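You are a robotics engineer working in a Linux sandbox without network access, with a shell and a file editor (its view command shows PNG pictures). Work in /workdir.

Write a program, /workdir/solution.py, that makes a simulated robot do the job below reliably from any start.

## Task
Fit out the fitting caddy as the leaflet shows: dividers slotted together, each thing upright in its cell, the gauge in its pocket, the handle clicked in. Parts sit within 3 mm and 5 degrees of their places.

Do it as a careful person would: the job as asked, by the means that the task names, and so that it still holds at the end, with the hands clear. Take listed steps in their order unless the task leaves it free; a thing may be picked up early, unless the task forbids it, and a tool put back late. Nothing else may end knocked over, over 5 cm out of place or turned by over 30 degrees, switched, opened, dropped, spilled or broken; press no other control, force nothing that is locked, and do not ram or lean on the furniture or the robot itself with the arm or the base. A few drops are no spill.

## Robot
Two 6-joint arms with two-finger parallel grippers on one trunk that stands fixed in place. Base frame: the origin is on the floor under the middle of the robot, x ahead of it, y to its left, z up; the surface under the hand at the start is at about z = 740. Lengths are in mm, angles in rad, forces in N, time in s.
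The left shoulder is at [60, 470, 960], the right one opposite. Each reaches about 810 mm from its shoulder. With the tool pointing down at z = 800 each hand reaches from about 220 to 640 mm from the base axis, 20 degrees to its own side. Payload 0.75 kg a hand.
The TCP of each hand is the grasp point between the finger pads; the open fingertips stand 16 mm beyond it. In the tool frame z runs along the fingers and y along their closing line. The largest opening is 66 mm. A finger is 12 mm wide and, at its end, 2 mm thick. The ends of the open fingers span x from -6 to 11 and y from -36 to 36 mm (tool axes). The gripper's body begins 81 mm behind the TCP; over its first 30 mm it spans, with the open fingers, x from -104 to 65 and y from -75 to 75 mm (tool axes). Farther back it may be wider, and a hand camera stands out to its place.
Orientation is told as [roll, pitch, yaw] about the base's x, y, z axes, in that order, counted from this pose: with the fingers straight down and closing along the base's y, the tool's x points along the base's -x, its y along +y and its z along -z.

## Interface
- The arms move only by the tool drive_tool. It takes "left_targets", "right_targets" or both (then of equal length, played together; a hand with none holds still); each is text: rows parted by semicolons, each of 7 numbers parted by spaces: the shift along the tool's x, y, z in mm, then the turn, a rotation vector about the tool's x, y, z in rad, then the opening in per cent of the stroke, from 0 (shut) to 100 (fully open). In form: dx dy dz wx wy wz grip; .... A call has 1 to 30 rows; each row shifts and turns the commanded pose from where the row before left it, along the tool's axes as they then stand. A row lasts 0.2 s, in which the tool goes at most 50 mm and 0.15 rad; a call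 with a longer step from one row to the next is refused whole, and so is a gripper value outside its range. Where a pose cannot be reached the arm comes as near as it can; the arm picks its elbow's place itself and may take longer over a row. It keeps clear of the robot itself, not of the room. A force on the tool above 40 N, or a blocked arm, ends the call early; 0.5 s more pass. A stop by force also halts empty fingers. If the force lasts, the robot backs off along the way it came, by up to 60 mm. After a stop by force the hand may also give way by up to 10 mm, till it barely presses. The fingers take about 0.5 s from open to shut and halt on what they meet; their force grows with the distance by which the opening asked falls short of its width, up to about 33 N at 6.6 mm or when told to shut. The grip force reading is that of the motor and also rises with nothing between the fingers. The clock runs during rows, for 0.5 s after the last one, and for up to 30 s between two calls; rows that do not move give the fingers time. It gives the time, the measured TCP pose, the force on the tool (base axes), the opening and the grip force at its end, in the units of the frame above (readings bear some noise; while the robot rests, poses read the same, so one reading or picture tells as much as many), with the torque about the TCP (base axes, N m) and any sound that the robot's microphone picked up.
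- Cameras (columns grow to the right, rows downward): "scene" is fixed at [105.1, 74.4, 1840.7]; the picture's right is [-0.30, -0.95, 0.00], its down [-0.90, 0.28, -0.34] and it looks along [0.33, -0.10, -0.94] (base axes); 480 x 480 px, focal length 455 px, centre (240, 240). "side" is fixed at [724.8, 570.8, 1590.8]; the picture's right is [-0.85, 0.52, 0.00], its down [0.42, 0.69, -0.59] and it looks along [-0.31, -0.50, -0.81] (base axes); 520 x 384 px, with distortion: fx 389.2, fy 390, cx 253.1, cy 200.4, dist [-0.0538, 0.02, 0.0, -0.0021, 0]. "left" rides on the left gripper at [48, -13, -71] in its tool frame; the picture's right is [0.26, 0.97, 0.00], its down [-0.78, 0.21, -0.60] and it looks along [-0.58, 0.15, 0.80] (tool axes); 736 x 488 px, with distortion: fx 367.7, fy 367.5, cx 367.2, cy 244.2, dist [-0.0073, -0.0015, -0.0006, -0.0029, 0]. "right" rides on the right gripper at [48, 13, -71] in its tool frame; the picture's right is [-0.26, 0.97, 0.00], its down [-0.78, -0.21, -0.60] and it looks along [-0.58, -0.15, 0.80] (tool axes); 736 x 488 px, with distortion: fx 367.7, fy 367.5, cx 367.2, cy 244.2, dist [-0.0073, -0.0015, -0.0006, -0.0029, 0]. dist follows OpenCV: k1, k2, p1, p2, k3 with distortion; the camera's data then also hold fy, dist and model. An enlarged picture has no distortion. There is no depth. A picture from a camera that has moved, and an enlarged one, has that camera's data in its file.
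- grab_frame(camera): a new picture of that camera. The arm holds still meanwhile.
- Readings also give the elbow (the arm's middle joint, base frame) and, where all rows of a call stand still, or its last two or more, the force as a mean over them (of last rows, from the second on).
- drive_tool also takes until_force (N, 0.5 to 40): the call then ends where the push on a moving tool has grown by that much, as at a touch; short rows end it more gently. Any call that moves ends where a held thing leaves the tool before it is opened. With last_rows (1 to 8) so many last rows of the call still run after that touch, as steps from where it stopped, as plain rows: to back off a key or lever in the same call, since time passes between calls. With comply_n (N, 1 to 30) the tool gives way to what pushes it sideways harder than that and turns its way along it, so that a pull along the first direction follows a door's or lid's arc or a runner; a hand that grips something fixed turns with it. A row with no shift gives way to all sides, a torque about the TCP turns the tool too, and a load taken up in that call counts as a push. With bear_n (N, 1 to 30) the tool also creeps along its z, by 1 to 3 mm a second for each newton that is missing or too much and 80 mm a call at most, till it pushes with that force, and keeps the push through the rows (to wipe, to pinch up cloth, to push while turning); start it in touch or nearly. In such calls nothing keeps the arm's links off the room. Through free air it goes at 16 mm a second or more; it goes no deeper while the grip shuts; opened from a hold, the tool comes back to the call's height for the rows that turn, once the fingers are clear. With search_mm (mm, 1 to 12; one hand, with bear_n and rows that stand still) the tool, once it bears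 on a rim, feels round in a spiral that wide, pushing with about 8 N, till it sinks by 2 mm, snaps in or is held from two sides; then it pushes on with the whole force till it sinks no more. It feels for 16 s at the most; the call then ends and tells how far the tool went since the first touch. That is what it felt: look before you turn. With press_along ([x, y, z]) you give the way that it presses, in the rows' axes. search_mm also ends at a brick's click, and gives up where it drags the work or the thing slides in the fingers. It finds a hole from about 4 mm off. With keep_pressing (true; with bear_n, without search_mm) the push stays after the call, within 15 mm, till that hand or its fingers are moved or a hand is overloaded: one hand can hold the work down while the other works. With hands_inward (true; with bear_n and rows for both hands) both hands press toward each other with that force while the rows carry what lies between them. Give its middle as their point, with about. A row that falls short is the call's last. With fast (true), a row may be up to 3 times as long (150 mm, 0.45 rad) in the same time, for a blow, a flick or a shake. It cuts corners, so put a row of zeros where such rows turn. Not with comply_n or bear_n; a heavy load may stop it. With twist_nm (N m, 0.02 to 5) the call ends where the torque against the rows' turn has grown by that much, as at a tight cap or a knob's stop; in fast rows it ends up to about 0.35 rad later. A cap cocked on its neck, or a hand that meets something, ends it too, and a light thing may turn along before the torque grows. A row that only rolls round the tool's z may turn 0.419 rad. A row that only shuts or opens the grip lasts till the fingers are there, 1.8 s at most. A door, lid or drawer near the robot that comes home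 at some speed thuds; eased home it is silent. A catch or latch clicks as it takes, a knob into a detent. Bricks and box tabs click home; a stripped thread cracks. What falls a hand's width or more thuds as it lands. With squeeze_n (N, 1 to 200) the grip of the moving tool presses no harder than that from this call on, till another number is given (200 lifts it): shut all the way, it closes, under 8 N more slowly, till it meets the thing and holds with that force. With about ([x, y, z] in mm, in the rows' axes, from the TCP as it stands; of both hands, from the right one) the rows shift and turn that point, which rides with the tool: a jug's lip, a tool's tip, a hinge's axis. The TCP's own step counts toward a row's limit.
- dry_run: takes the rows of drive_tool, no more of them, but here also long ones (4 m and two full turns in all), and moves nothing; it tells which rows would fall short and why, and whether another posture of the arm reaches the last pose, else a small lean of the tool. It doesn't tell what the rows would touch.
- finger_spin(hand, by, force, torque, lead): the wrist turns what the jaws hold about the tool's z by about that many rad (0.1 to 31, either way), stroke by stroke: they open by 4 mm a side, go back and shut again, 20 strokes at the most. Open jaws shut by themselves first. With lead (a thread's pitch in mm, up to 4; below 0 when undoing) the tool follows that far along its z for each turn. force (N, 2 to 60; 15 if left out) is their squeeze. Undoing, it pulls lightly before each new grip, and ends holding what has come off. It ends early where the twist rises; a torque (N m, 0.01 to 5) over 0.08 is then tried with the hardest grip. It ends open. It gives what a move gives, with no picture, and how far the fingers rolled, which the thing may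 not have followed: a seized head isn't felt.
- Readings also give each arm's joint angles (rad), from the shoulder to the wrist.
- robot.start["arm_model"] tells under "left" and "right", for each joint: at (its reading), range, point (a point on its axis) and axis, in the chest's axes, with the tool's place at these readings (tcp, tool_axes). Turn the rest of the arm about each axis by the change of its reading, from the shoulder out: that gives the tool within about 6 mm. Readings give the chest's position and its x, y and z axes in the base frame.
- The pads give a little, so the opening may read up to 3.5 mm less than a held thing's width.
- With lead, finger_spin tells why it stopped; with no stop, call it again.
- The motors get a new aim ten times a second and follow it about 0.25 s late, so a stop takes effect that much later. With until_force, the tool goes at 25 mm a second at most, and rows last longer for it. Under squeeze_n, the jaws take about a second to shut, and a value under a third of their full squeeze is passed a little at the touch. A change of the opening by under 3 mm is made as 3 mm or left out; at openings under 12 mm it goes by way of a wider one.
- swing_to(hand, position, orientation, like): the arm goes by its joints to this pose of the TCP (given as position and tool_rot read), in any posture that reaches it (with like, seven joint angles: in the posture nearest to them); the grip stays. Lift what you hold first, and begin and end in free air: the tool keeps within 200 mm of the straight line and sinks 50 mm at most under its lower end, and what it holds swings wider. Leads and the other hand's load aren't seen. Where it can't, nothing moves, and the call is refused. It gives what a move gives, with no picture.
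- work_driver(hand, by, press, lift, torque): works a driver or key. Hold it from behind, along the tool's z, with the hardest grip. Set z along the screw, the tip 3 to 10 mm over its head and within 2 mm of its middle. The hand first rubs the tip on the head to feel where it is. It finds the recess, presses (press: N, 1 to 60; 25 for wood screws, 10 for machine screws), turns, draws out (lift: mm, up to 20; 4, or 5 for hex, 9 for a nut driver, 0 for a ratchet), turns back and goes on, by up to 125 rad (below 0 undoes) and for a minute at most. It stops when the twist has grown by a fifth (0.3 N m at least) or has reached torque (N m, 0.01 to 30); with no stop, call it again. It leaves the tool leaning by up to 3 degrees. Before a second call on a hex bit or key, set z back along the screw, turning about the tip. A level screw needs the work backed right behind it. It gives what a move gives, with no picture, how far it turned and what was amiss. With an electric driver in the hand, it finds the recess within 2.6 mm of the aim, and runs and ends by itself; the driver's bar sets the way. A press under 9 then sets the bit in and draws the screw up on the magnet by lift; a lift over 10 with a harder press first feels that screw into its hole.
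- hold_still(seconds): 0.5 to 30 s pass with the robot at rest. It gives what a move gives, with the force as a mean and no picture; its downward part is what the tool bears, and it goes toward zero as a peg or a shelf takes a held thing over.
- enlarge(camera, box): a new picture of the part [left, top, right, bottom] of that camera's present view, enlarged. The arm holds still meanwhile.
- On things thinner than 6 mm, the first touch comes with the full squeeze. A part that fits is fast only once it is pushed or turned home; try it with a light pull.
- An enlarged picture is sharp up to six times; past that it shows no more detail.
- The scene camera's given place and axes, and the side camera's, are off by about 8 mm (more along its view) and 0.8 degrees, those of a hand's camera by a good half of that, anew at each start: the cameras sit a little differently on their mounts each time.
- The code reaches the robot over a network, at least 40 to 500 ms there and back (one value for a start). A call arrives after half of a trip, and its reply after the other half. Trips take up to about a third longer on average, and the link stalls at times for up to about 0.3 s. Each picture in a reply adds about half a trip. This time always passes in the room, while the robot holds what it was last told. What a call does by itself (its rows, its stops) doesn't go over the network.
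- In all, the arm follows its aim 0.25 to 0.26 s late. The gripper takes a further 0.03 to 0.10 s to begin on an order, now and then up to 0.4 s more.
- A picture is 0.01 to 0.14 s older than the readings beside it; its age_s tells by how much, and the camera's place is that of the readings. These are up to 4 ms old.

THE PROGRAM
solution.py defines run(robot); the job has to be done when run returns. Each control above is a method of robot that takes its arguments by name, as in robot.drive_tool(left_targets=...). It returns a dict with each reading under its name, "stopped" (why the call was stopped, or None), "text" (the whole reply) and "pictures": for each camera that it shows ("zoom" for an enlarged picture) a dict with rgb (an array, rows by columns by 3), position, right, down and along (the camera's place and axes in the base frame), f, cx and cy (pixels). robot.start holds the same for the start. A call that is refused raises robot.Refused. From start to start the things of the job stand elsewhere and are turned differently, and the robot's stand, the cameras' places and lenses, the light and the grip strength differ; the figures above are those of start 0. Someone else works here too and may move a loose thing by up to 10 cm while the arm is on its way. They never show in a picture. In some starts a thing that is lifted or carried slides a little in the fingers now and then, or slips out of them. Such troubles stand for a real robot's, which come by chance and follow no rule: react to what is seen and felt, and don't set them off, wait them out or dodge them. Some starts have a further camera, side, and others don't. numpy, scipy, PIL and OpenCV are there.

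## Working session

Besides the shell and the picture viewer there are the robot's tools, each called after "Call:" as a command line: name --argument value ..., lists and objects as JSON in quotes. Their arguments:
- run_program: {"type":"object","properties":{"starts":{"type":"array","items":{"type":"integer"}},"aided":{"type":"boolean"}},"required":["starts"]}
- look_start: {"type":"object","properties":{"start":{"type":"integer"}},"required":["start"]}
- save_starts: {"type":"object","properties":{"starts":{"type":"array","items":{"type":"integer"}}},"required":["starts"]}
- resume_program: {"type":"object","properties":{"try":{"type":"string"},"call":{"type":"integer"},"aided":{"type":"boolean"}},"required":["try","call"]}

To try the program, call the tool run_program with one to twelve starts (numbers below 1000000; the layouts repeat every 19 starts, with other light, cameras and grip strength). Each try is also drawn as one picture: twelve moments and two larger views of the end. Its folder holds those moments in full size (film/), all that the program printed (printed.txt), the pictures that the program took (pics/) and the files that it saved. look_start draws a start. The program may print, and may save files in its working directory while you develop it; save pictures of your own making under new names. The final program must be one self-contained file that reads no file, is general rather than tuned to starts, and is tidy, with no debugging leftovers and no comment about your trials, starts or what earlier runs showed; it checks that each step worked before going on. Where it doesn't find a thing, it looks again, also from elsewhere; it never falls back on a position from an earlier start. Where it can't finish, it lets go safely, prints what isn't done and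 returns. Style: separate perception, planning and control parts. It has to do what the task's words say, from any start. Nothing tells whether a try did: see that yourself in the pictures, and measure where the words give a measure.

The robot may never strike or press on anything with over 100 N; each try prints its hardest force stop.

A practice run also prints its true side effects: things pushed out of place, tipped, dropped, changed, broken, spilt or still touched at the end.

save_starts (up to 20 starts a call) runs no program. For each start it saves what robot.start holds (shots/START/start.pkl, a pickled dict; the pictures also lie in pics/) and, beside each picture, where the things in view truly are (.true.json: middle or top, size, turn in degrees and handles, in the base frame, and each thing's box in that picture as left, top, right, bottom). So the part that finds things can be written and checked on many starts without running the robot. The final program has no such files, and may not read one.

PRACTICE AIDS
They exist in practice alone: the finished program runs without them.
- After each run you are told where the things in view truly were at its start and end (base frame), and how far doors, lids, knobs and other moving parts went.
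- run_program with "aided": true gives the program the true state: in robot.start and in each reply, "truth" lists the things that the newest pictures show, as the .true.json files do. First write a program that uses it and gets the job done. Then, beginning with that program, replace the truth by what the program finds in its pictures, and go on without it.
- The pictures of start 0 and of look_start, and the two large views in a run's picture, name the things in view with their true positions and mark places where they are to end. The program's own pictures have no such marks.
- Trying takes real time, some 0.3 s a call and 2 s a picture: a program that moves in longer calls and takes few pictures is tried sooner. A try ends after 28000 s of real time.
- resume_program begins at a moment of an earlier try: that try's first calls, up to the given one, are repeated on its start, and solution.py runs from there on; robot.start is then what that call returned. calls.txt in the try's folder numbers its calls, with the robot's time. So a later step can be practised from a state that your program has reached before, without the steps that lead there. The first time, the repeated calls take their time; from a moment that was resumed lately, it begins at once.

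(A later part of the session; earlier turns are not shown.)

View /workdir/runs/036_start82/film.png

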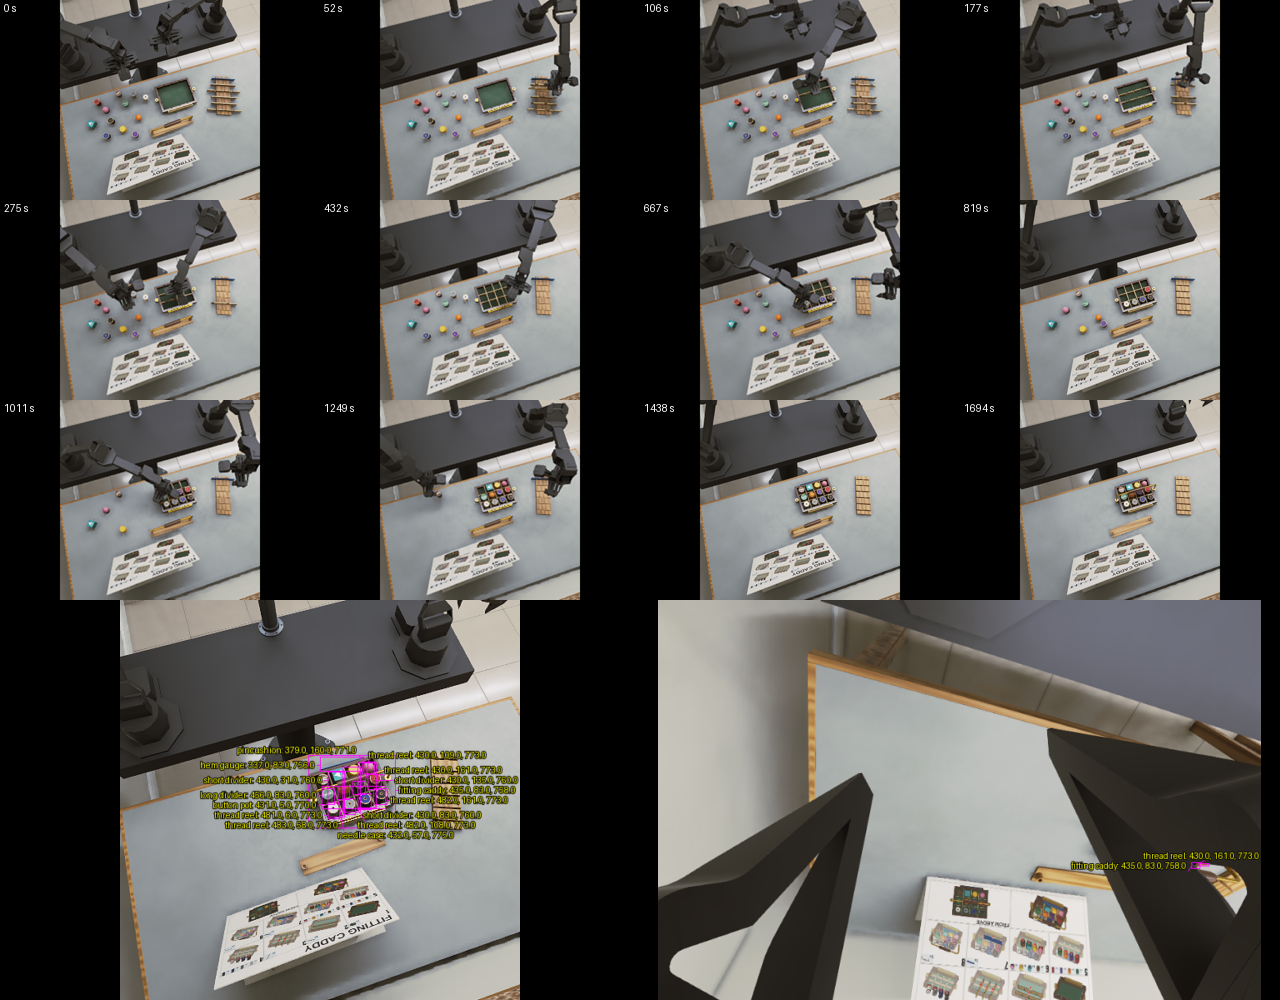

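```bash
cd /workdir/runs/036_start82; ls pics | wc -l; ls pics | tail -20; ls film; head -20 calls.txt; cat ../../lib/dbg.py
```

```text
748
980_left.json
980_left.png
982_left.json
982_left.png
984_left.json
984_left.png
986_left.json
986_left.png
988_right.json
988_right.png
990_right.json
990_right.png
992_right.json
992_right.png
994_right.json
994_right.png
996_right.json
996_right.png
998_right.json
998_right.png
00_0s.png
01_52s.png
02_106s.png
03_177s.png
04_275s.png
05_432s.png
06_667s.png
07_819s.png
08_1011s.png
09_1249s.png
10_1438s.png
11_1694s.png
1 2.2 s swing_to
2 2.3 s grab_frame
3 5.3 s swing_to
4 5.4 s grab_frame
5 10.0 s drive_tool
6 13.4 s drive_tool
7 13.5 s grab_frame
8 13.6 s enlarge
9 13.8 s enlarge
10 14.0 s enlarge
11 14.1 s enlarge
12 14.2 s enlarge
13 14.4 s enlarge
14 14.5 s enlarge
15 14.7 s enlarge
16 18.1 s drive_tool
17 21.5 s drive_tool
18 33.7 s grab_frame
19 34.2 s grab_frame
20 34.7 s enlarge
"""Development only."""
import os,sys;os.environ['OMP_NUM_THREADS']='1'
from job import *
from dev import draw,mont,time
import rec,pickle,traceback
S=np.array([1,1,1,57.3,57.3,57.3])
class Dev(Job):
    LIMIT=4500
    KEEP=('rack_drawn','troubled');TRIES=7
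    def __init__(s,robot):
        if not isinstance(robot,rec.Replay): robot=rec.Recorder(robot)
        super().__init__(robot);s.robot=robot;s.k=0;s.start_path=os.path.abspath('rec.pkl');os.makedirs('dbg',exist_ok=True);s.direct=True;s.grip=np.eye(4)
        nt=s.planner.next_transfer;pic=s.link.picture;s.pics=[];s.snap=True;s.t0=time.time()
        def picture(*a):
            if time.time()-s.t0>s.LIMIT: raise rec.End('watchdog')
            s.pics=s.pics[-9:]+[pic(*a)];return s.pics[-1]
        s.link.picture=picture
        def next_transfer(part):
            s.way,s.direct=way,direct=nt(part);g=way.grip
            if way.arm: print(part.name,way.arm.name,'direct' if direct else 'HANDOVER','cost %.1f lean %.0f'%(way.cost,np.degrees(np.arccos(-(way.start@g)[2,2]))*np.sign(g[0,2]+1e-6)),apply(g,PADS).round(),'cpu %.0f t %.0f'%(time.process_time(),s.link.reading['t']),flush=True)
            return way,direct
        s.planner.next_transfer=next_transfer;mt=s.planner.meeting;g0=s.eyes.guesses
        def meeting(giver,part):
            t=time.time();w=mt(giver,part);s.direct=True
            print('MEETING',part.name,giver.name,'cost %.1f'%w.cost,*([w.goal[:3,3],'yaw %.0f'%(yaw_of(w.goal)/DEG),'pads',apply(w.start@w.grip,PADS).round(),'z',(w.start@w.grip)[:3,2]] if w.arm else []),'%.0fs'%(time.time()-t),flush=True)
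            return w
        s.planner.meeting=meeting
    def shot(s,tag):
        f=s.eyes.fit;s.k+=1
        cv2.imwrite('dbg/%03d.jpg'%s.k,np.hstack([cv2.resize(draw(f,v),(736,488)) for v in f.views]),[cv2.IMWRITE_JPEG_QUALITY,85])
        return '#%d c%d %s'%(s.k,s.robot.n,tag)
    def approach(s,arm,part,grip): s.grip=grip;super().approach(arm,part,grip)
    def see(s,arm,part,observer=None,loose=1.0):
        fr=sys._getframe(1);fr=fr.f_back if fr.f_code.co_name in('measure','see') else fr;tag=fr.f_code.co_name[:5]+str(fr.f_lineno)
        st=s.state();s.pics=[]
        try: super().see(arm,part,observer,loose)
        finally:
            s.debug(tag,arm,part);st.update(k=s.k,tag=tag,args=(arm.name,part.name,observer and observer.name,loose),pics=rec.pack({'pictures':dict(enumerate(s.pics))}),grip=s.grip)
            if s.snap: pickle.dump(st,open('looks.pkl','ab'))
    def debug(s,tag,arm,part):
        f=s.eyes.fit;o=s.shot(tag)+' sup '+'/'.join('%.2f'%f.support(part,v)[0] for v in f.views)+' all '+'/'.join('%.2f'%f.support(None,v)[0] for v in f.views)
        if part.place is None: print(' ',o);return
        goal=s.kit.caddy.T@part.place if s.direct or s.way.goal is None else s.way.goal;P=shift(*apply(s.grip,PADS))
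        e=twist_between(np.eye(4),inv(part.T@s.grip)@arm.hand.T) if tag[:5]=='appro' else misplacement(part,goal)
        if arm.held: o+=' gap %.1f sl %s'%(arm.gap,(twist_between(inv(s.grip)@P,part.local@P)*S).round(1))
        print(' ',o,(e*S).round(1),flush=True)
    def slide_rack(s,d): print('SLIDE RACK',d);super().slide_rack(d)
    def review(s):
        old={b:b.T for b in s.eyes.known};print('REVIEW c%d'%s.robot.n);super().review()
        for b in s.kit.parts:
            if b not in s.eyes.known: print('   missing',b.name)
            elif b not in old or b.parent is None and norm(b.p-old[b][:3,3])>4: print('   found',b.name,b.parent and b.parent.name,b.p.round(),'x',b.T[:3,0],'z',b.T[:3,2],'tilt %.0f'%(tilt_of(b.T)/DEG),'moved',round(norm(b.p-old[b][:3,3])) if b in old else '?')
    def inspect(s):
        super().inspect();f=s.eyes.fit;print('INSPECT',s.shot(''),'caddy %.2f'%f.support(s.kit.caddy)[0])
        for p in s.kit.steps:
            if p in f.targets: print('   %-16s %.2f %4.0f'%(p.name,*f.support(p)),(misplacement(p,s.kit.caddy.T@p.place)*S).round(1),'' if s.in_place(p) else 'NOT IN PLACE')
    def insist(s,*a):
        n=s.robot.n;r=super().insist(*a)
        if s.robot.n>n: s.save()
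        return r
    def advance(s,part):
        s.tries=getattr(s,'tries',collections.Counter());s.tries[part]+=1
        if s.tries[part]>1: s.save()
        if s.tries[part]>s.TRIES: raise rec.End('too many tries')
        try: super().advance(part)
        except Hopeless as e: raise rec.End(str(e))
    def seek(s,part):
        s.save();print('SEEK',part.name);super().seek(part)
    def state(s):
        return dict(parts={b.name:(b.T,b.parent.name if b.parent else None) for b in s.kit.parts},known=[b.name for b in s.eyes.known],overhead=s.eyes.overhead.T,table=s.planner.table,
            arms=[(a.camera.local,a.error.samples,a.friction.bias,a.aim,a.aim_known,a.opening,a.squeeze,a.held.name if a.held else None) for a in s.arms],
            measured=[b.name for b in s.eyes.measured],shades={b.name:v for b,v in s.eyes.shades.items()},lost={b.name:v for b,v in s.eyes.lost.items()},refuted={b.name:v for b,v in s.eyes.refuted.items()},
            reading={k:v for k,v in s.link.reading.items() if k!='pictures'},start=s.start_path,n=s.robot.n,clicked=s.link.clicked,extra={k:getattr(s,k) for k in s.KEEP})
    def save(s):
        pickle.dump(s.state(),open('state_%d.pkl'%s.robot.n,'wb'));print('  saved at call',s.robot.n)
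def resumed(robot,path,cls=None):
    st=pickle.load(open('/workdir/runs/'+path,'rb')) if isinstance(path,str) else path
    J=(cls or Dev)(rec.Replay(st['start']));J.start_path=st['start'];J.link.reading=st['reading']
    if robot: J.robot=J.link.robot=robot if isinstance(robot,rec.Replay) else rec.Recorder(robot)
    J.robot.n=st['n'];J.link.clicked=st.get('clicked',False)
    by={b.name:b for b in J.kit.parts+[a.hand for a in J.arms]}
    for a,(cam,samples,bias,a.aim,a.aim_known,a.opening,a.squeeze,held) in zip(J.arms,st['arms']):
        a.friction.bias=bias*(abs(bias).max()<.1);a.camera.local=cam;a.error.samples=samples[:-1];a.error.add(*samples[-1][:3]);a.held=by.get(held);a.refresh()
    for b in J.kit.parts: b.parent=None;b.T=st['parts'][b.name][0]
    for b in J.kit.parts: b.ride(by.get(st['parts'][b.name][1]))
    J.eyes.known=[by[n] for n in st['known']];J.eyes.overhead.T=st['overhead'];J.planner.table=st['table']
    J.eyes.measured={by[n] for n in st.get('measured',st['known'])};J.eyes.shades={b:st.get('shades',{}).get(b.name,features(COLOURS[b.colour])) for b in J.kit.things};J.eyes.refuted.update({by[n]:v for n,v in st.get('refuted',{}).items()})
    J.eyes.lost={by[n]:v for n,v in st.get('lost',{}).items()}
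    for k,v in st['extra'].items(): setattr(J,k,v)
    return J

def main(robot,path=None,todo=None,cls=None):
    J=resumed(robot,path,cls) if path else (cls or Dev)(robot)
    for a in J.arms:
        def press(q,f,a=a,p=a.press):
            try: p(q,f)
            finally: print('   press',f[2],'force',a.force,'moved',(twist_between(a.kinematics.forward(q),a.read)*S).round(1),'gap',a.gap,J.link.reading.get('heard'))
        a.press=press
    try:
        try: todo(J) if todo else J.assemble() if path else J.work()
        except Hopeless as e: print('Stopping',e)
        J.once(J.withdraw)
    except rec.End as e: print('END',e)
    except Exception: print(traceback.format_exc())
    print({k:(n,round(t)) for k,(n,t) in rec.TIMES.items()})
    print('UNDONE',[p.name for p in J.kit.steps if not J.in_place(p)],'calls',J.robot.n,'t %.0f real %.0f cpu %.0f'%(J.link.reading['t'],time.time()-J.t0,time.process_time()))
    print('\n'*1200)
```

View /workdir/runs/036_start81/film.png

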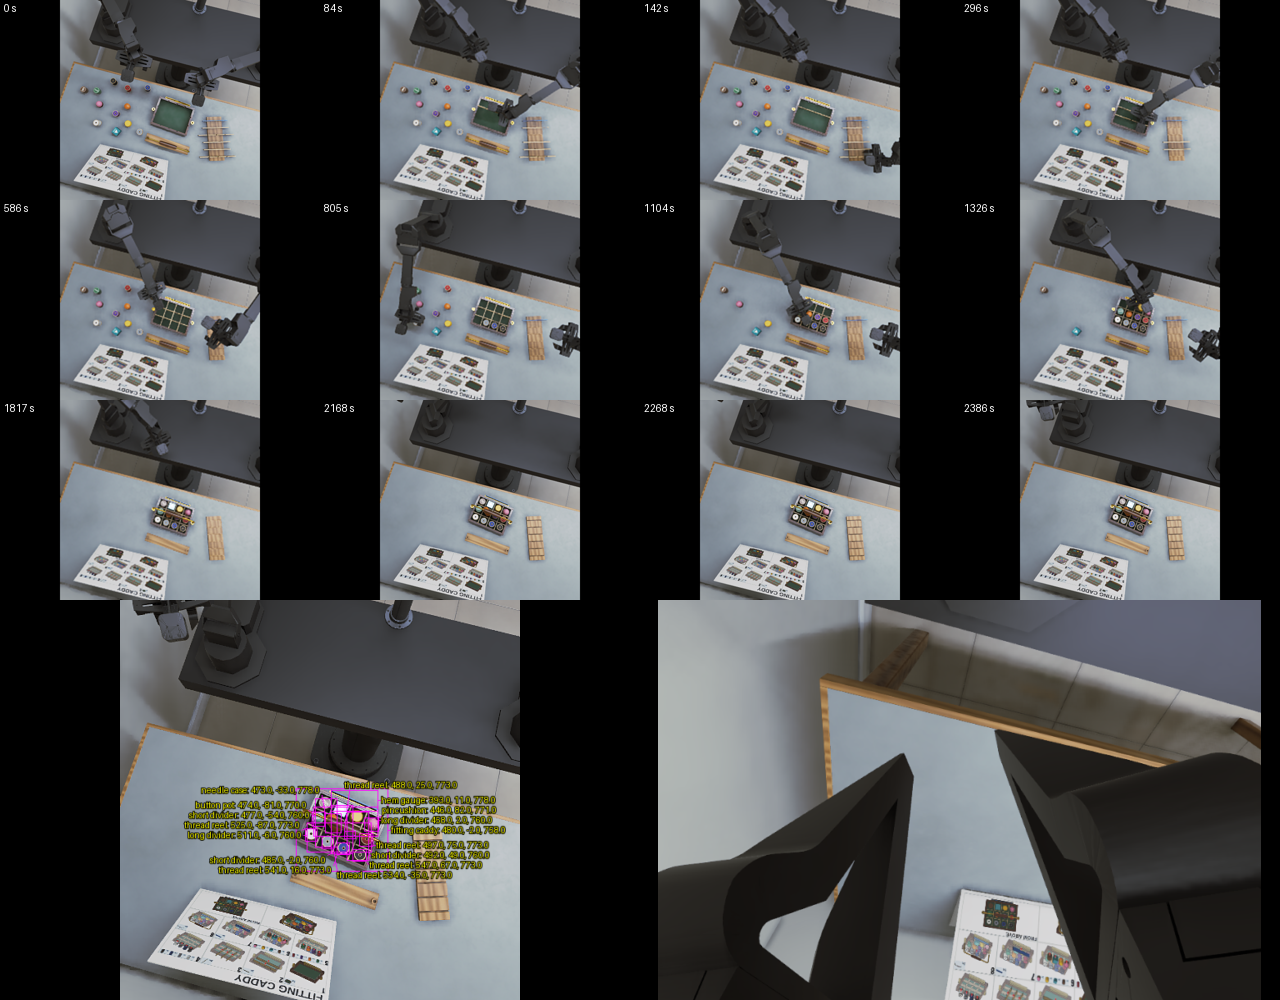

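View /workdir/runs/036_start85/film.png

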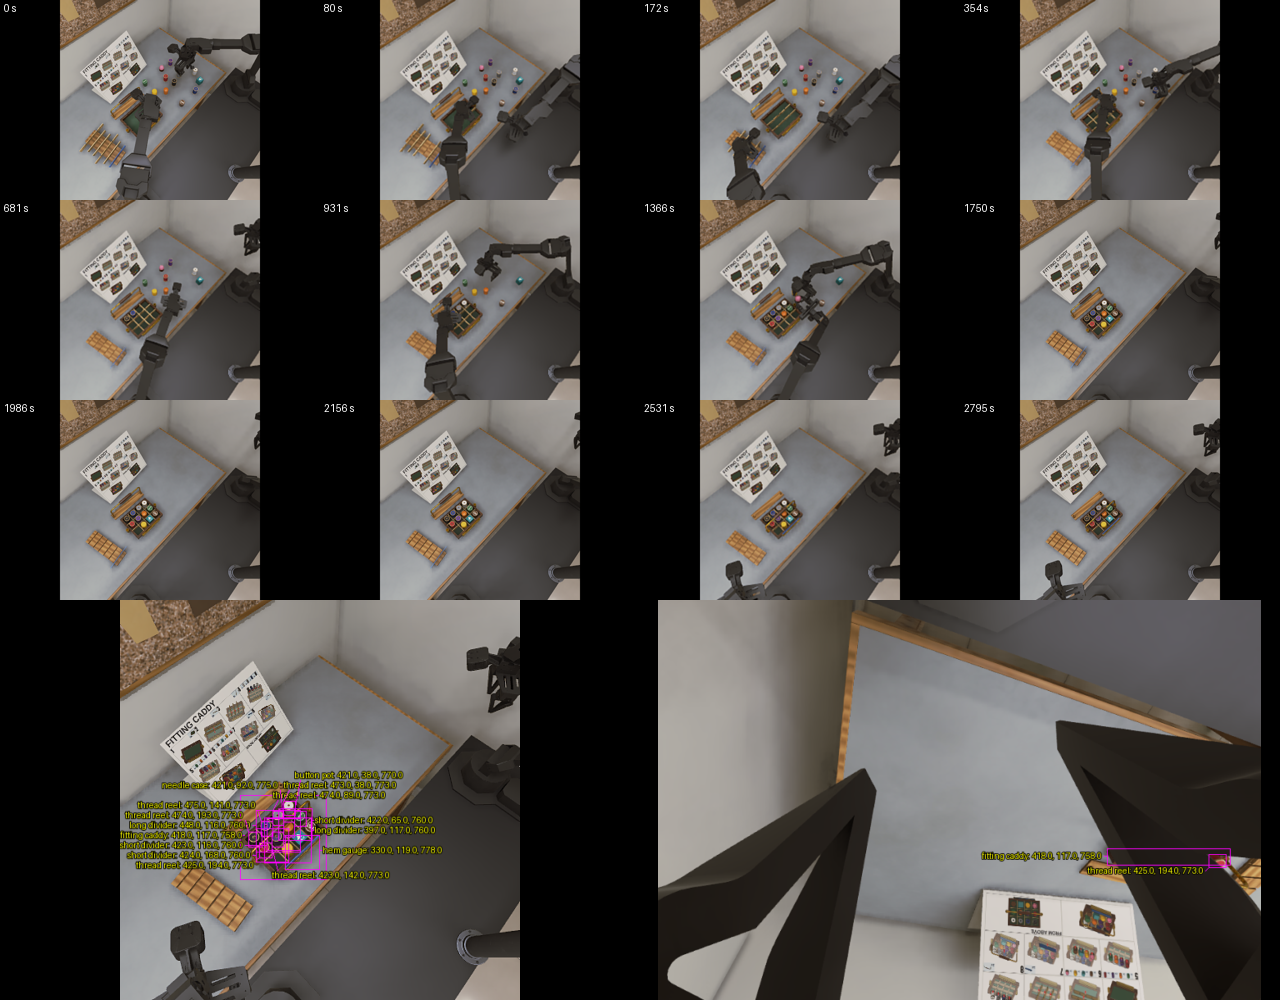

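```bash
cd /workdir; cat lib/fit.py; ls runs/036_start82/pics | head -40; cat runs/036_start82/pics/0*_zoom.json | head -c 1500
```

```text
from parts import *

# ======================================================================================
# Perception 1: cameras, and fitting the parts' edges to pictures.
# ======================================================================================


def features(rgb):
    """Log brightness and two log colour ratios: their steps don't depend on exposure or cast."""
    logs = np.log(np.asarray(rgb, np.float32) + 14)
    return logs @ np.array([[0.3, 1, 0], [0.5, -1, 1], [0.2, 0, -1]], np.float32)


TABLE_LOOK = features(COLOURS['table'])


def looks(materials, normals, glare=0.0):
    """The features expected of these faces: the light comes from above, and may glare."""
    up = np.maximum(normals[:, 2:], 0)
    rgb = np.reshape([COLOURS[m] for m in materials], (-1, 3))
    return features(rgb + glare * up * (240 - rgb)) + 0.35 * (up - 1) * X


def camera_pose(picture):
    axes = np.array([picture['right'], picture['down'], picture['along']], float).T
    return pose(nearest_rotation(axes), picture['position'])


class View(Frame):
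    """A picture with its lens; it rides on the camera's frame (axes: right, down, along)."""

    def __init__(self, picture, camera=None):
        super().__init__(camera.T if camera else camera_pose(picture), camera)
        self.rgb = np.ascontiguousarray(picture['rgb'], np.uint8)
        self.size = np.array(self.rgb.shape[1::-1])
        self.focal = np.array([picture['f'], picture.get('fy', picture['f'])])
        self.middle = np.array([picture['cx'], picture['cy']]) - 0.5
        self.dist = np.array(picture.get('dist', np.zeros(5)), float)
        self.image = features(cv2.GaussianBlur(self.rgb.astype(np.float32), (0, 0), 0.7))
        self.hidden = np.zeros(self.rgb.shape[:2], np.uint8)    # where the robot is in the way
        self.added = None

    def project(self, points):
        local = apply(inv(self.T), points)
        x, y = (np.clip(local[..., i] / np.maximum(local[..., 2], 1e-3), -2.5, 2.5) for i in (0, 1))
        k1, k2, p1, p2, k3 = self.dist
        r = x * x + y * y
        gain = 1 + r * (k1 + r * (k2 + r * k3))
        bent = np.stack([x * gain + 2 * p1 * x * y + p2 * (r + 2 * x * x),
                         y * gain + 2 * p2 * x * y + p1 * (r + 2 * y * y)], -1)
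        return bent * self.focal + self.middle

    def rays(self, pixels):
        flat = (np.reshape(pixels, (-1, 1, 2)) - self.middle) / self.focal
        if self.dist.any():
            flat = cv2.undistortPoints(flat, np.eye(3), self.dist)
        return unit(np.c_[flat[:, 0], np.ones(len(flat))]) @ self.T[:3, :3].T

    def at_height(self, pixels, height):
        rays = self.rays(pixels)
        return self.p + rays * (height - self.p[2]) / np.minimum(rays[:, 2:], -1e-3)

    def shows(self, pixels, margin=3):
        inside = ((pixels > margin) & (pixels < self.size - 1 - margin)).all(-1)
        x, y = (np.clip(pixels[..., i], 0, self.size[i] - 1).astype(int) for i in (0, 1))
        return inside & (self.hidden[y, x] == 0)

    def faces(self, body):
        """Whether any of the body may lie within the picture."""
        x, y, z = apply(inv(self.T) @ body.T, body.centre)
        low, high = -self.middle / self.focal, (self.size - self.middle) / self.focal
        beyond = np.r_[(low * z - [x, y]) / np.hypot(1, low), ([x, y] - high * z) / np.hypot(1, high)]
        return beyond.max() < body.radius

    def tint(self):
        """What light and exposure add to the features, judged by the table top."""
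        if self.added is None:
            pixels = np.stack(np.meshgrid(*(np.arange(4, n - 4, 9) for n in self.size)), -1).reshape(-1, 2)
            x, y, _ = self.at_height(pixels, TABLE).T
            excess = self.image[pixels[:, 1], pixels[:, 0]] - TABLE_LOOK
            likely = self.shows(pixels) & (norm(excess[:, 1:], axis=1) < 0.22) & (excess[:, 0] > -0.9)
            weight = likely * np.where((abs(x - 450) < 200) & (abs(y) < 600), 1, 0.05) + 1e-6
            self.added = np.quantile(excess, 0.5, axis=0, weights=weight, method='inverted_cdf')
        return self.added

    def hide(self, bodies, margin):
        """Mask what these bodies cover, and `margin` pixels around it."""
        cell = 6
        cols, rows = (np.arange(cell / 2, n + cell / 2, cell) for n in self.size)
        rays = self.rays(np.stack(np.meshgrid(cols, rows), -1))
        covered = np.isfinite(cast(bodies, self.p, rays)[0]).reshape(len(rows), -1).astype(np.uint8)
        covered = covered.repeat(cell, 0).repeat(cell, 1)[:self.size[1], :self.size[0]]
        self.hidden |= cv2.dilate(covered, np.ones((2 * int(margin) + 1,) * 2, np.uint8))


class Edges:
    """Points on the edges of a body that a view should show, with the colour step expected
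    across each; `bodies` are all that may hide it or lie behind it. Offsets are counted in
    grains: pixels, but no finer than the models are true."""

    GRAIN = 0.42

    def __init__(self, view, body, bodies, spacing=7.0):
        def grain_at(places):
            return np.maximum(self.GRAIN * view.focal[0] / norm(places - view.p, axis=1), 1)

        self.view, self.body = view, body
        eye = apply(inv(body.T), view.p)
        ends = apply(body.T, np.concatenate([s.segments(eye) for s in body.solids]))
        along = ends[:, 1] - ends[:, 0]
        lengths = norm(np.diff(view.project(ends), axis=1)[:, 0], axis=1) / grain_at(ends.mean(1))
        counts = np.clip(np.round(lengths / spacing), lengths > 0.7, 120).astype(int)
        line = np.repeat(np.arange(len(ends)), counts)
        part = (np.arange(len(line)) - (np.cumsum(counts) - counts)[line] + 0.5) / counts[line]
        points = ends[line, 0] + along[line] * part[:, None]
        pixels, distance = view.project(points), norm(points - view.p, axis=1)
        keep = np.flatnonzero(view.shows(pixels) & ((points - view.p) @ view.T[:3, 2] > 15))
        keep = keep[cast(bodies, view.p, unit(points[keep] - view.p))[0] > distance[keep] - 0.3]
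        self.count = len(keep)
        if not self.count:
            return
        line, points, pixels = line[keep], points[keep], pixels[keep]
        tangent = unit(view.project(points + 0.1 * unit(along[line])) - pixels)
        across = tangent @ [[0, 1], [-1, 0]] * grain_at(points)[:, None]
        (d0, n0, m0, _), (d1, n1, m1, _) = (cast(bodies, view.p, view.rays(pixels + side * across))
                                            for side in (-1.3, 1.3))
        gap = abs(np.minimum(d0, 1e4) - np.minimum(d1, 1e4))
        plain = m0 == m1
        use = (~plain | ((n0 * n1).sum(1) < 0.6) | (gap > 12)) & (m0 != 'robot') & (m1 != 'robot')
        self.count = use.sum()
        self.line, self.part = line[use], part[keep][use]
        self.local = apply(inv(body.T), points[use])
        self.pixels, self.across = pixels[use], across[use]
        self.normal = self.across / (self.across ** 2).sum(1, keepdims=True)
        self.step = looks(m1[use], n1[use]) - looks(m0[use], n0[use])
        stretch = np.minimum(1, 1.5 * lengths / counts.clip(1) / spacing)
        self.weight = np.where(plain[use], 0.4, 1.0) * stretch[self.line]

    def offsets(self):
        """How far each point has moved along its normal since it was laid out."""
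        return ((self.view.project(apply(self.body.T, self.local)) - self.pixels) * self.normal).sum(1)

    def slopes(self, frame):
        """The offsets per twist of a frame that carries the view or the body."""
        sign = (frame in self.body.chain()) - (frame in self.view.chain())
        points = apply(self.body.T, self.local)
        moved = self.view.project(points + 0.05 * np.eye(3)[:, None]) - self.view.project(points)
        g = (moved * self.normal).sum(2).T / 0.05 * sign
        return np.c_[g, np.cross(points - frame.p, g)]

    def search(self, reach):
        """Find the likeliest few edges in the picture along each normal, within `reach`."""
        places = np.arange(-int(reach) - 3, int(reach) + 4, dtype=float)
        grid = self.pixels[:, None] + places[:, None] * self.across[:, None]
        tangent = (self.across @ [[0, 1], [-1, 0]])[:, None]
        profile = sum(cv2.remap(self.view.image, (grid + k * tangent).astype(np.float32), None, cv2.INTER_LINEAR,
                                borderMode=cv2.BORDER_REPLICATE) for k in (-1.6, 0, 1.6)) / 3
        sharp = norm((profile[:, 2:] - profile[:, :-2]) * [1, 0.6, 0.6], axis=2)
        before, here, after = sharp[:, 1:-3], sharp[:, 2:-2], sharp[:, 3:-1]
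        step = (profile[:, 6:] + profile[:, 5:-1] - profile[:, 1:-5] - profile[:, :-6]) / 2
        expected = self.step[:, None]
        slack = np.c_[0.45 + 0.4 * abs(self.step[:, :1]), 0.12 + 0.4 * norm(self.step[:, 1:], axis=1)[:, None] * [1, 1]]
        likeness = np.exp(-0.5 * (((step - 0.85 * expected) / slack[:, None]) ** 2).sum(2))
        alike = (step * expected * [1, 3, 3]).sum(2) >= -0.02
        merit = here ** 2 / (here ** 2 + 0.05 ** 2) * (0.1 + 0.9 * likeness) * np.where(alike, 1, 0.4)
        merit *= (here >= before) & (here > after) & self.view.shows(grid[:, 3:-3])
        fine = places[3:-3] + 0.5 * (after - before) / np.maximum(2 * here - before - after, 1e-6)
        best = np.argsort(-merit, axis=1)[:, :2 + int(reach) // 8]
        self.found, self.merit = np.take_along_axis(fine, best, 1), np.take_along_axis(merit, best, 1)

    def match(self, offsets, blur):
        """For offsets (..., points): the misfit to the best edge nearby, and how good that is."""
        misfit = self.found - offsets[..., None]
        merit = self.merit * np.exp(-0.5 * (misfit / blur) ** 2)
        best = merit.argmax(-1)[..., None]
        return np.take_along_axis(misfit, best, -1)[..., 0], np.take_along_axis(merit, best, -1)[..., 0] * self.weight

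    def score(self, offsets, blur):
        """Summed merit for each row of offsets, by table."""
        cell = blur / 3
        half = int((abs(self.found[self.merit > 0]).max(initial=1) + 3 * blur) / cell)
        table = self.match(np.arange(-half, half + 1)[:, None] * cell + np.zeros(self.count), blur)[1]
        return table[np.clip(offsets / cell + half + 0.5, 0, 2 * half).astype(int), np.arange(self.count)].sum(1)


class Fit:
    """Moves the `free` views and bodies ({frame: spread}) until the edges of the `targets`
    lie on those in the views."""

    STIFFNESS = 0.35        # what one well matched edge point counts against the prior

    def __init__(self, views, targets, bodies, free):
        self.views, self.targets, self.bodies, self.free = views, targets, bodies, free
        self.prior = {frame: (frame.T, frame.local @ inv(frame.T)) for frame in free}
        bounds = np.cumsum([0] + [S.shape[1] for S in free.values()])
        self.columns = {frame: slice(a, b) for frame, a, b in zip(free, bounds, bounds[1:])}
        self.state = np.zeros(bounds[-1])
        self.information = np.eye(bounds[-1])
        self.edges = []

    def lay_out(self, frames, targets, spacing):
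        """The edges of the targets in each view that one of the frames moves against them."""
        edges = (Edges(view, body, self.bodies, spacing) for view in self.views for body in targets
                 if (set(view.chain()) ^ set(body.chain())) & set(frames) and view.faces(body))
        self.edges = [e for e in edges if e.count > 2]

    def slopes(self, edges):
        J = np.zeros((edges.count, len(self.state)))
        for frame in edges.view.chain() + edges.body.chain():
            if frame in self.free:
                J[:, self.columns[frame]] = edges.slopes(frame) @ self.free[frame]
        return J

    def adopt(self, state):
        self.state = state
        for frame, S in self.free.items():
            T, to_parent = self.prior[frame]
            frame.set_local(to_parent @ nudged(T, S @ state[self.columns[frame]]))

    def undo(self):
        self.adopt(0 * self.state)

    def explore(self, frames=None, targets=None):
        """Search widely for some of the frames, by some of the edges: a population of poses is
        narrowed down on ever sharper edges."""
        self.lay_out(frames or self.free, targets or self.targets, 11.0)
        if not self.edges:
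            return self
        active = np.r_[tuple(self.columns[frame] for frame in frames or self.free)]
        slopes, origin = [self.slopes(e)[:, active] for e in self.edges], -self.state[active]
        for e, J in zip(self.edges, slopes):
            e.search(min(3 * np.percentile(norm(J, axis=1), 90) + 4, 110))
        J = np.vstack(slopes)
        gram, eye = J.T @ J / len(J), np.eye(len(active))
        random = np.random.default_rng(0)
        crowd = np.vstack([0 * origin, 1.3 * random.normal(size=(1500, len(eye)))])
        blur = max(np.sqrt(np.trace(gram)) / 3, 1.5)
        while True:
            crowd = self.climb(self.best(crowd, origin, slopes, blur, 20, gram), origin, slopes, blur)
            if blur <= 1.5:
                break
            jitter = np.linalg.cholesky(np.linalg.inv(2 * eye + 2 * gram / blur ** 2))
            crowd = np.vstack([crowd, crowd.repeat(30, 0) + random.normal(size=(30 * len(crowd), len(eye))) @ jitter.T])
            blur = max(blur / 2, 1.5)
        state = self.state.copy()
        state[active] += self.best(crowd, origin, slopes, blur, 1, gram)[0]
        self.adopt(state)
        return self

    def best(self, crowd, origin, slopes, blur, count, gram):
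        """The highest scoring poses that differ from one another in the picture."""
        score = sum(e.score(crowd @ J.T, blur) for e, J in zip(self.edges, slopes))
        score = self.STIFFNESS * score - 0.5 * ((crowd - origin) ** 2).sum(1)
        crowd, chosen = crowd[np.argsort(-score)], []
        while len(crowd) and len(chosen) < count:
            chosen.append(crowd[0])
            apart = crowd - crowd[0]
            crowd = crowd[((apart @ gram) * apart).sum(1) > (0.7 * blur) ** 2]
        return np.array(chosen)

    def climb(self, crowd, origin, slopes, blur, rounds=4):
        J = np.vstack(slopes)
        for _ in range(rounds):
            misfit, merit = np.concatenate([e.match(crowd @ S.T, blur) for e, S in zip(self.edges, slopes)], 2)
            weighted = J.T * (merit * self.STIFFNESS / blur ** 2)[:, None]
            information = weighted @ J + np.eye(J.shape[1])
            pull = weighted @ misfit[..., None] - (crowd - origin)[..., None]
            crowd = crowd + np.linalg.solve(information, pull)[..., 0]
        if J.shape[1] == len(self.state):
            self.information = information[0]
        return crowd

    def refine(self, blurs=(2.0, 1.1)):
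        for blur in blurs:
            self.lay_out(self.free, self.targets, 7.0)
            if not self.edges:
                break
            for e in self.edges:
                e.search(3 * blur + 2)
            slopes = [self.slopes(e) for e in self.edges]
            self.adopt(self.state + self.climb(0 * self.state[None], -self.state, slopes, blur, 6)[0])
        return self

    def support(self, body=None, view=None):
        """Of the edges that should show: the share that was found, and their weight."""
        chosen = [e for e in self.edges if body in (None, e.body) and view in (None, e.view)]
        total = sum(e.weight.sum() for e in chosen)
        return sum(e.match(e.offsets(), 1.3)[1].sum() for e in chosen) / max(total, 1e-6), total

    def doubt(self, frame):
        """Covariance of the frame's twist."""
        S, columns = self.free[frame], self.columns[frame]
        return S @ np.linalg.inv(self.information)[columns, columns] @ S.T
000_left.json
000_left.png
000_right.json
000_right.png
000_scene.json
000_scene.png
000_side.json
000_side.png
002_left.json
002_left.png
005_right.json
005_right.png
009_scene.json
009_scene.png
010_zoom.json
010_zoom.png
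011_zoom.json
011_zoom.png
012_zoom.json
012_zoom.png
013_zoom.json
013_zoom.png
014_zoom.json
014_zoom.png
015_zoom.json
015_zoom.png
016_zoom.json
016_zoom.png
017_zoom.json
017_zoom.png
021_left.json
021_left.png
023_right.json
023_right.png
024_zoom.json
024_zoom.png
028_left.json
028_left.png
033_left.json
033_left.png
{"position": [757.9, -110.4, 1819.3], "right": [0.3003, 0.9538, 0.0], "down": [0.9072, -0.2856, -0.3089], "along": [-0.2947, 0.0928, -0.9511], "f": 1157.8, "cx": 662.1, "cy": 151.7, "age_s": 0.073}{"position": [757.9, -110.4, 1819.3], "right": [0.3003, 0.9538, 0.0], "down": [0.9072, -0.2856, -0.3089], "along": [-0.2947, 0.0928, -0.9511], "f": 1138.2, "cx": 393.2, "cy": 244.1, "age_s": 0.08}{"position": [757.9, -110.4, 1819.3], "right": [0.3003, 0.9538, 0.0], "down": [0.9072, -0.2856, -0.3089], "along": [-0.2947, 0.0928, -0.9511], "f": 1119.2, "cx": 106.7, "cy": 328.0, "age_s": 0.06}{"position": [757.9, -110.4, 1819.3], "right": [0.3003, 0.9538, 0.0], "down": [0.9072, -0.2856, -0.3089], "along": [-0.2947, 0.0928, -0.9511], "f": 1106.9, "cx": -153.0, "cy": 407.5, "age_s": 0.066}{"position": [757.9, -110.4, 1819.3], "right": [0.3003, 0.9538, 0.0], "down": [0.9072, -0.2856, -0.3089], "along": [-0.2947, 0.0928, -0.9511], "f": 997.3, "cx": 570.3, "cy": -87.9, "age_s": 0.082}{"position": [757.9, -110.4, 1819.3], "right": [0.3003, 0.9538, 0.0], "down": [0.9072, -0.2856, -0.3089], "along": [-0.2947, 0.0928, -0.9511], "f": 1038.5, "cx": 308.0, "cy": -4.9, "age_s": 0.079}{"position": [757.9, -110.4, 1819.3], "right": [0.3003, 0.9538, 0.0], "down": [0.9072, -0.2856, -0.3089], "along": [-0.2947, 0.0928, -0.9511], "f": 1027.9, "cx": 28.2, "cy": 88.2, "age_s": 0.085}{"position": [757.9, -110.4, 1819.3], "right": [0.3003, 0.9538, 0.0], "down": [0.9072, -0.2856, -0.3089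], "along": [-0.2947, 0
```

```bash
cd /workdir; df -h . | tail -1; ls runs | tr '\n' ' '; echo; for r in runs/*; do [ -d $r/pics ] && echo -n "$(basename $r):$(ls $r/pics | wc -l) "; done; echo; cat tmp/sv.py; cat lib/dev.py lib/rec.py; cat lib/kin.py
```

```text
/dev/vda        252G   25G   57G  30% /
002_start1 003_start5 004_start5 005_start18 006_start18 007_start19 008_start20 008_start21 008_start22 008_start23 008_start24 008_start25 008_start26 008_start27 008_start28 009_start29 009_start30 009_start31 009_start32 009_start33 009_start34 009_start35 009_start36 009_start37 010_start31 011_start19 012_start19 013_start19 014_start19 014_start22 014_start31 015_start19 015_start22 015_start31 016_start22 017_start19 017_start22 017_start25 018_start0 019_start0 020_start0 021_start0 022_start0 023_start0 024_start0 025_start0 026_start0 027_start39 027_start41 028_start43 028_start44 028_start46 028_start58 029_start40 029_start42 029_start45 029_start47 029_start52 029_start56 029_start63 029_start65 030_start0 030_start10 030_start13 030_start4 030_start7 030_start8 031_start38 031_start47 031_start48 031_start49 031_start50 031_start51 031_start53 031_start54 031_start55 031_start65 032_start0 032_start2 032_start57 032_start59 032_start60 032_start61 032_start62 032_start64 032_start66 032_start7 033_start7 034_start0 035_start57 035_start67 035_start68 035_start69 035_start70 035_start71 035_start72 035_start73 035_start74 035_start75 036_start76 036_start77 036_start78 036_start79 036_start80 036_start81 036_start82 036_start83 036_start84 036_start85 
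002_start1:8 003_start5:26 004_start5:10 005_start18:60 006_start18:74 007_start19:34 008_start20:34 008_start21:34 008_start22:34 008_start23:34 008_start24:34 008_start25:34 008_start26:34 008_start27:34 008_start28:34 009_start29:34 009_start30:34 009_start31:34 009_start32:34 009_start33:34 009_start34:34 009_start35:34 009_start36:34 009_start37:34 010_start31:336 011_start19:8 012_start19:8 013_start19:8 014_start19:12 014_start22:12 014_start31:12 015_start19:34 015_start22:34 015_start31:34 016_start22:182 017_start19:242 017_start22:210 017_start25:210 018_start0:150 019_start0:42 020_start0:150 021_start0:216 022_start0:838 023_start0:50 024_start0:158 025_start0:8 026_start0:44 027_start39:1216 027_start41:668 028_start43:608 028_start44:736 028_start46:620 028_start58:626 029_start40:632 029_start42:752 029_start45:662 029_start47:746 029_start52:610 029_start56:658 029_start63:702 029_start65:614 030_start0:274 030_start10:156 030_start13:162 030_start4:150 030_start7:430 030_start8:216 031_start38:536 031_start47:734 031_start48:666 031_start49:640 031_start50:612 031_start51:604 031_start53:780 031_start54:686 031_start55:580 031_start65:566 032_start0:232 032_start2:342 032_start57:604 032_start59:556 032_start60:682 032_start61:756 032_start62:550 032_start64:638 032_start66:698 032_start7:386 033_start7:52 034_start0:32 035_start57:550 035_start67:664 035_start68:640 035_start69:628 035_start70:594 035_start71:602 035_start72:726 035_start73:672 035_start74:616 035_start75:696 036_start76:662 036_start77:558 036_start78:588 036_start79:656 036_start80:692 036_start81:816 036_start82:748 036_start83:744 036_start84:574 036_start85:1002 
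import sys;sys.path[:0]=['/workdir/lib']
from dbg import *
import find
os.makedirs('/tmp/w',exist_ok=True);os.chdir('/tmp/w')
J=Dev(rec.Replay(f'/workdir/runs/{sys.argv[1]}/rec.pkl'))
c0=find.credit
def credit(fit,bodies,*a):
    r=c0(fit,bodies,*a)
    if 'reel' in bodies[0].name or 'chalk' in bodies[0].name: print('  ',bodies[0].name,bodies[0].p.round(),'credit %.2f'%r,'support',np.round(fit.support(bodies[0]),2),'colour',np.round(colour_match(fit.views[0],bodies,fit.bodies),2),'tint',fit.views[0].tint())
    return r
find.credit=credit
J.survey()
V=[unpack for unpack in J.pics]
ims=[rec.unpack(r)['pictures'] for n,k,r in list(rec.records(f'/workdir/runs/{sys.argv[1]}/rec.pkl'))[5:14]]
mont([list(p.values())[0]['rgb'][...,::-1].copy() for p in ims],'/workdir/tmp/a.png',5,0.7)
import sys,pickle,time,glob,json
sys.path.insert(0,'/workdir/tmp')
from find import *
from mont import mont
np.set_printoptions(precision=2,suppress=True,linewidth=200)
def rpy(r): return turn(Z*r[2])@turn(Y*r[1])@turn(X*r[0])@DOWN
def read_pose(r,h): return pose(rpy(r[h+'_tool_rot']),r[h+'_position'])
def draw(fit,view,scale=1,gamma=0.75):
    im=(255*(view.rgb[...,::-1]/255.)**gamma).astype(np.uint8)
    im[view.hidden>0]//=2
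    im=cv2.resize(im,None,fx=scale,fy=scale,interpolation=cv2.INTER_CUBIC)
    for e in fit.edges:
        if e.view is not view: continue
        m=e.match(e.offsets(),1.3)[1]/e.weight
        for u,k in zip(view.project(apply(e.body.T,e.local)),m):
            cv2.circle(im,tuple((((u+.5)*scale-.5)*16).astype(int)),int(16*(1+.2*scale)),(0,255,0) if k>.45 else (0,255,255) if k>.15 else (0,0,255),-1,cv2.LINE_AA,4)
    return im
def shape_step(fits,build,par,keys,sig=2.0,blur=1.5):
    """One Gauss-Newton step on shape parameters. build(par, body) -> solids or None."""
    n=len(keys);H=np.eye(n)/sig**2;g=np.zeros(n)
    for f in fits:
        f.refine((blur,))
        k=len(f.state);A=np.zeros((k+n,k+n));b=np.zeros(k+n);A[:k,:k]=np.eye(k);b[:k]=-f.state
        for e in f.edges:
            J=np.zeros((e.count,k+n));J[:,:k]=f.slopes(e)
            s0=build(par,e.body)
            if s0 is not None:
                eye=apply(inv(e.body.T),e.view.p)
                def pts(sol):
                    E=np.concatenate([s.segments(eye) for s in sol])
                    return e.view.project(apply(e.body.T,E[e.line,0]+(E[e.line,1]-E[e.line,0])*e.part[:,None])),len(E)
                p0,l0=pts(s0)
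                for i,key in enumerate(keys):
                    p1,l1=pts(cached(build,{**par,key:par[key]+1e-3},e.body))
                    if l1==l0: J[:,k+i]=np.clip(((p1-p0)*e.normal).sum(1)/1e-3,-40,40)
            r,w=e.match(e.offsets(),blur);w=w*f.STIFFNESS/blur**2
            A+=(J.T*w)@J;b+=(J.T*w)@r
        S=A[k:,:k]@np.linalg.inv(A[:k,:k]);H+=A[k:,k:]-S@A[:k,k:];g+=b[k:]-S@b[:k]
    d=np.linalg.solve(H,g);sd=np.sqrt(np.diag(np.linalg.inv(H)))
    for key,v in zip(keys,d): par[key]+=v
    for f in fits:
        for b in f.bodies:
            s=build(par,b)
            if s is not None: b.set_solids(s)
    return ' '.join('%s=%.2f(%.2f)'%(k,par[k],s) for k,s in zip(keys,sd))
_c={}
def cached(build,par,body):
    key=(build,tuple(par.items()),body.name)
    if key not in _c: _c[key]=build(par,body)
    return _c[key]
"""Development only: records every reply of the robot so that a run can be replayed offline."""
import time,collections;TIMES=collections.defaultdict(lambda:[0,0])
import pickle,cv2,numpy as np,copy,sys
def pack(r):
    r=dict(r)
    r['pictures']={k:{**p,'rgb':cv2.imencode('.png',np.ascontiguousarray(p['rgb']))[1]} for k,p in r.get('pictures',{}).items()}
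    return r
def unpack(r):
    r=dict(r);r['pictures']={k:{**p,'rgb':cv2.imdecode(p['rgb'],1)} for k,p in r['pictures'].items()};return r
class Recorder:
    def __init__(s,robot):
        s.r=robot;s.start=robot.start;s.Refused=robot.Refused;s.f=open('rec.pkl','wb');pickle.dump(('start',{},pack(robot.start)),s.f);s.n=0
    def __getattr__(s,name):
        def call(**kw):
            t0=time.time()
            try: r=getattr(s.r,name)(**kw);TIMES[name][0]+=1;TIMES[name][1]+=round(time.time()-t0,2)
            except s.Refused as e:
                pickle.dump((name,kw,str(e)),s.f);s.f.flush();s.n+=1;raise
            pickle.dump((name,kw,pack(r)),s.f);s.f.flush();s.n+=1
            if r.get('stopped'): print('   STOP',s.n,r['stopped'][:110])
            return r
        return call
def records(path):
    f=open(path,'rb')
    while True:
        try: yield pickle.load(f)
        except EOFError: return
class End(BaseException): pass
class Replay:
    class Refused(Exception): pass
    def __init__(s,path,until=10**9):
        s.it=records(path);s.start=unpack(next(s.it)[2]);s.n=0;s.until=until
    def __getattr__(s,name):
        def call(**kw):
            if s.n>=s.until: raise End('until')
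            try: n,k,r=next(s.it)
            except StopIteration: raise End('end of record')
            s.n+=1
            if n!=name or k.get('camera')!=kw.get('camera'): raise End('diverged at %d: %s vs %s'%(s.n,name,n))
            if isinstance(r,str): raise s.Refused(r)
            return unpack(r)
        return call
from find import *

# ======================================================================================
# Models of an arm: its kinematics, the lag of its soft joints, and where its hand truly is.
# ======================================================================================

JOINTS = [0, 1, 3, 4, 5, 6]             # the readings that belong to the six joints
WAIST, SHOULDER, ELBOW, FOREARM, WRIST, ROLL = range(6)


class Kinematics:
    """A waist, two links in an upright plane, and a wrist whose three axes meet."""

    UPPER, FORE, HAND = np.array([59.5, 0, 300]), 300.0, 199.7

    def __init__(self, model, chest):
        self.shoulder = np.add(model['point'][1], chest) * Z + np.multiply(model['point'][0], X + Y)
        self.sense = np.sign(model['axis'][0][2])
        self.limits = np.array(model['range'])[JOINTS]

    def links(self, q):
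        """The tool's pose, and a point on each joint's axis with its direction."""
        R, axes = np.eye(3), []
        for angle, axis in zip(q, (self.sense * Z, Y, Y, self.sense * Z, Y, self.sense * Z)):
            axes.append(R @ axis)
            R = R @ turn(axis * angle)
            if len(axes) == 2:
                elbow = self.shoulder + R @ self.UPPER
        wrist = elbow + self.FORE * self.sense * axes[FOREARM]
        points = [self.shoulder, self.shoulder, elbow, wrist, wrist, wrist]
        return pose(R, wrist + self.HAND * R[:, 2]), np.array(points), np.array(axes)

    def forward(self, q):
        return self.links(q)[0]

    def jacobian(self, q):
        T, points, axes = self.links(q)
        return np.vstack([np.cross(axes, T[:3, 3] - points).T, axes.T])

    def inverse(self, T):
        """The joints for this pose with the elbow up; a pose too far off gets a straight arm."""
        x, y, z = T[:3, 3] - self.HAND * T[:3, 2] - self.shoulder
        upper, kink = norm(self.UPPER), np.arctan2(self.UPPER[0], self.UPPER[2])
        cosine = (x * x + y * y + z * z - upper ** 2 - self.FORE ** 2) / (2 * upper * self.FORE)
        waist, bend = np.arctan2(y, x), np.arccos(np.clip(cosine, -1, 1))
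        raised = np.arctan2(self.FORE * np.sin(bend), upper + self.FORE * np.cos(bend))
        shoulder = np.arctan2(np.hypot(x, y), z) - raised - kink
        M = turn(-Y * (shoulder + bend + kink)) @ turn(-Z * waist) @ T[:3, :3]
        return np.array([self.sense * waist, shoulder, bend + kink, self.sense * np.arctan2(M[1, 2], M[0, 2]),
                         np.arccos(np.clip(M[2, 2], -1, 1)), self.sense * np.arctan2(M[2, 1], -M[2, 0])])

    def ease(self, q):
        """The least angle that is left to a joint's limit, a straight elbow or a straight wrist."""
        return min((q - self.limits[:, 0]).min(), (self.limits[:, 1] - q).min(), q[ELBOW] - 0.42, q[WRIST] - 0.12)

    def levers(self, q):
        """For each joint, the levers (m) of the elbow, the wrist and the tool under gravity."""
        T, points, axes = self.links(q)
        weights = np.array([points[ELBOW], points[WRIST], T[:3, 3]])
        levers = np.einsum('jwk,jk->jw', np.cross(weights - points[:, None], -Z), axes) / 1000
        levers[ELBOW:, 0] = 0
        return levers


class Friction:
    """How far each joint rests from its command: gravity pulls it down, and friction holds it
    back by a band. What this leaves unexplained in the latest moves is kept as a bias."""

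    SAG = np.array([[0, 0, 0], [17.5, 20, 12.5], [0, 16.2, 10.8], [0, 0, 80], [0, 0, 45], [0, 0, 0]]) / 1000
    BAND = np.array([2.4, 3.0, 6.0, 3.0, 3.0, 3.2]) / 1000
    STIFFNESS = np.array([60, 230, 200, 15, 37, 15])        # N m per rad

    def __init__(self, kinematics):
        self.kinematics = kinematics
        self.bias = np.zeros(6)

    def sag_and_band(self, q):
        sag = (self.SAG * self.kinematics.levers(q)).sum(1)
        return sag + self.bias, self.BAND + 0.58 * abs(sag) * (np.arange(6) == SHOULDER)

    def command(self, q, push):
        """The command that brings the joints to q, where `push` is the way each moves (-1 to 1)."""
        sag, band = self.sag_and_band(q)
        return q - sag + push * band

    def learn(self, start, commands, reached):
        self.bias *= np.exp(-abs(reached - start))
        sag, band = self.sag_and_band(reached)
        q, moved = start, False
        for command in commands:
            moved = moved | (abs(command + sag - q) > band)
            q = np.clip(q, command + sag - band, command + sag + band)
        self.bias += 0.3 * moved * np.clip(reached - q, -0.008, 0.008)


class PoseError:
    """The twist from where the hand is read to where the cameras saw it: a Gaussian process
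    over the joint angles, with offsets of the joints and of the tool as its trend."""

    OFFSETS = np.array([0.4, 0.6, 0.6, 1.5, 1.5, 1.5]) * DEG
    FIXED, LOCAL, NOISE = (np.repeat([mm, deg * DEG], 3) for mm, deg in ((6, 1.5), (2.5, 0.7), (1.0, 0.3)))

    def __init__(self, kinematics):
        self.kinematics = kinematics
        self.samples = []

    def trend(self, q):
        axes = np.kron(np.eye(2), self.kinematics.forward(q)[:3, :3])
        return np.hstack([self.kinematics.jacobian(q) * self.OFFSETS, axes * self.FIXED, np.diag(self.FIXED)])

    def kernel(self, qs, trends, q, trend):
        near = np.exp(-0.5 * ((np.reshape(qs, (-1, 6)) - q) ** 2 @ [1, 1, 1, 0.4, 0.4, 0.2]) / 0.35 ** 2)
        return trends @ trend.T + np.kron(near[:, None], np.diag(self.LOCAL ** 2))

    def add(self, q, twist, doubt):
        """The newest sample is followed exactly, so that small moves after a look are true to it."""
        self.samples = [s for s in self.samples if norm(s[0] - q) > 0.1][-39:] + [(q, twist, doubt, self.trend(q))]
        self.qs, twists, doubts, trends = zip(*self.samples)
        self.trends = np.vstack(trends)
        K = np.hstack([self.kernel(self.qs, self.trends, q, trend) for q, trend in zip(self.qs, trends)])
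        for i, doubt in enumerate(doubts):
            block = slice(6 * i, 6 * i + 6)
            K[block, block] += (doubt + np.diag(self.NOISE ** 2)) * (0.003 if i == len(doubts) - 1 else 1)
        self.inverse = np.linalg.inv(K)
        self.weights = self.inverse @ np.concatenate(twists)

    def predict(self, q):
        """The twist at these joint angles, and its covariance."""
        trend = self.trend(q)
        prior = self.kernel([q], trend, q, trend) + np.diag((0.7 * self.NOISE) ** 2)
        if not self.samples:
            return np.zeros(6), prior
        k = self.kernel(self.qs, self.trends, q, trend)
        return k.T @ self.weights, prior - k.T @ self.inverse @ k
```

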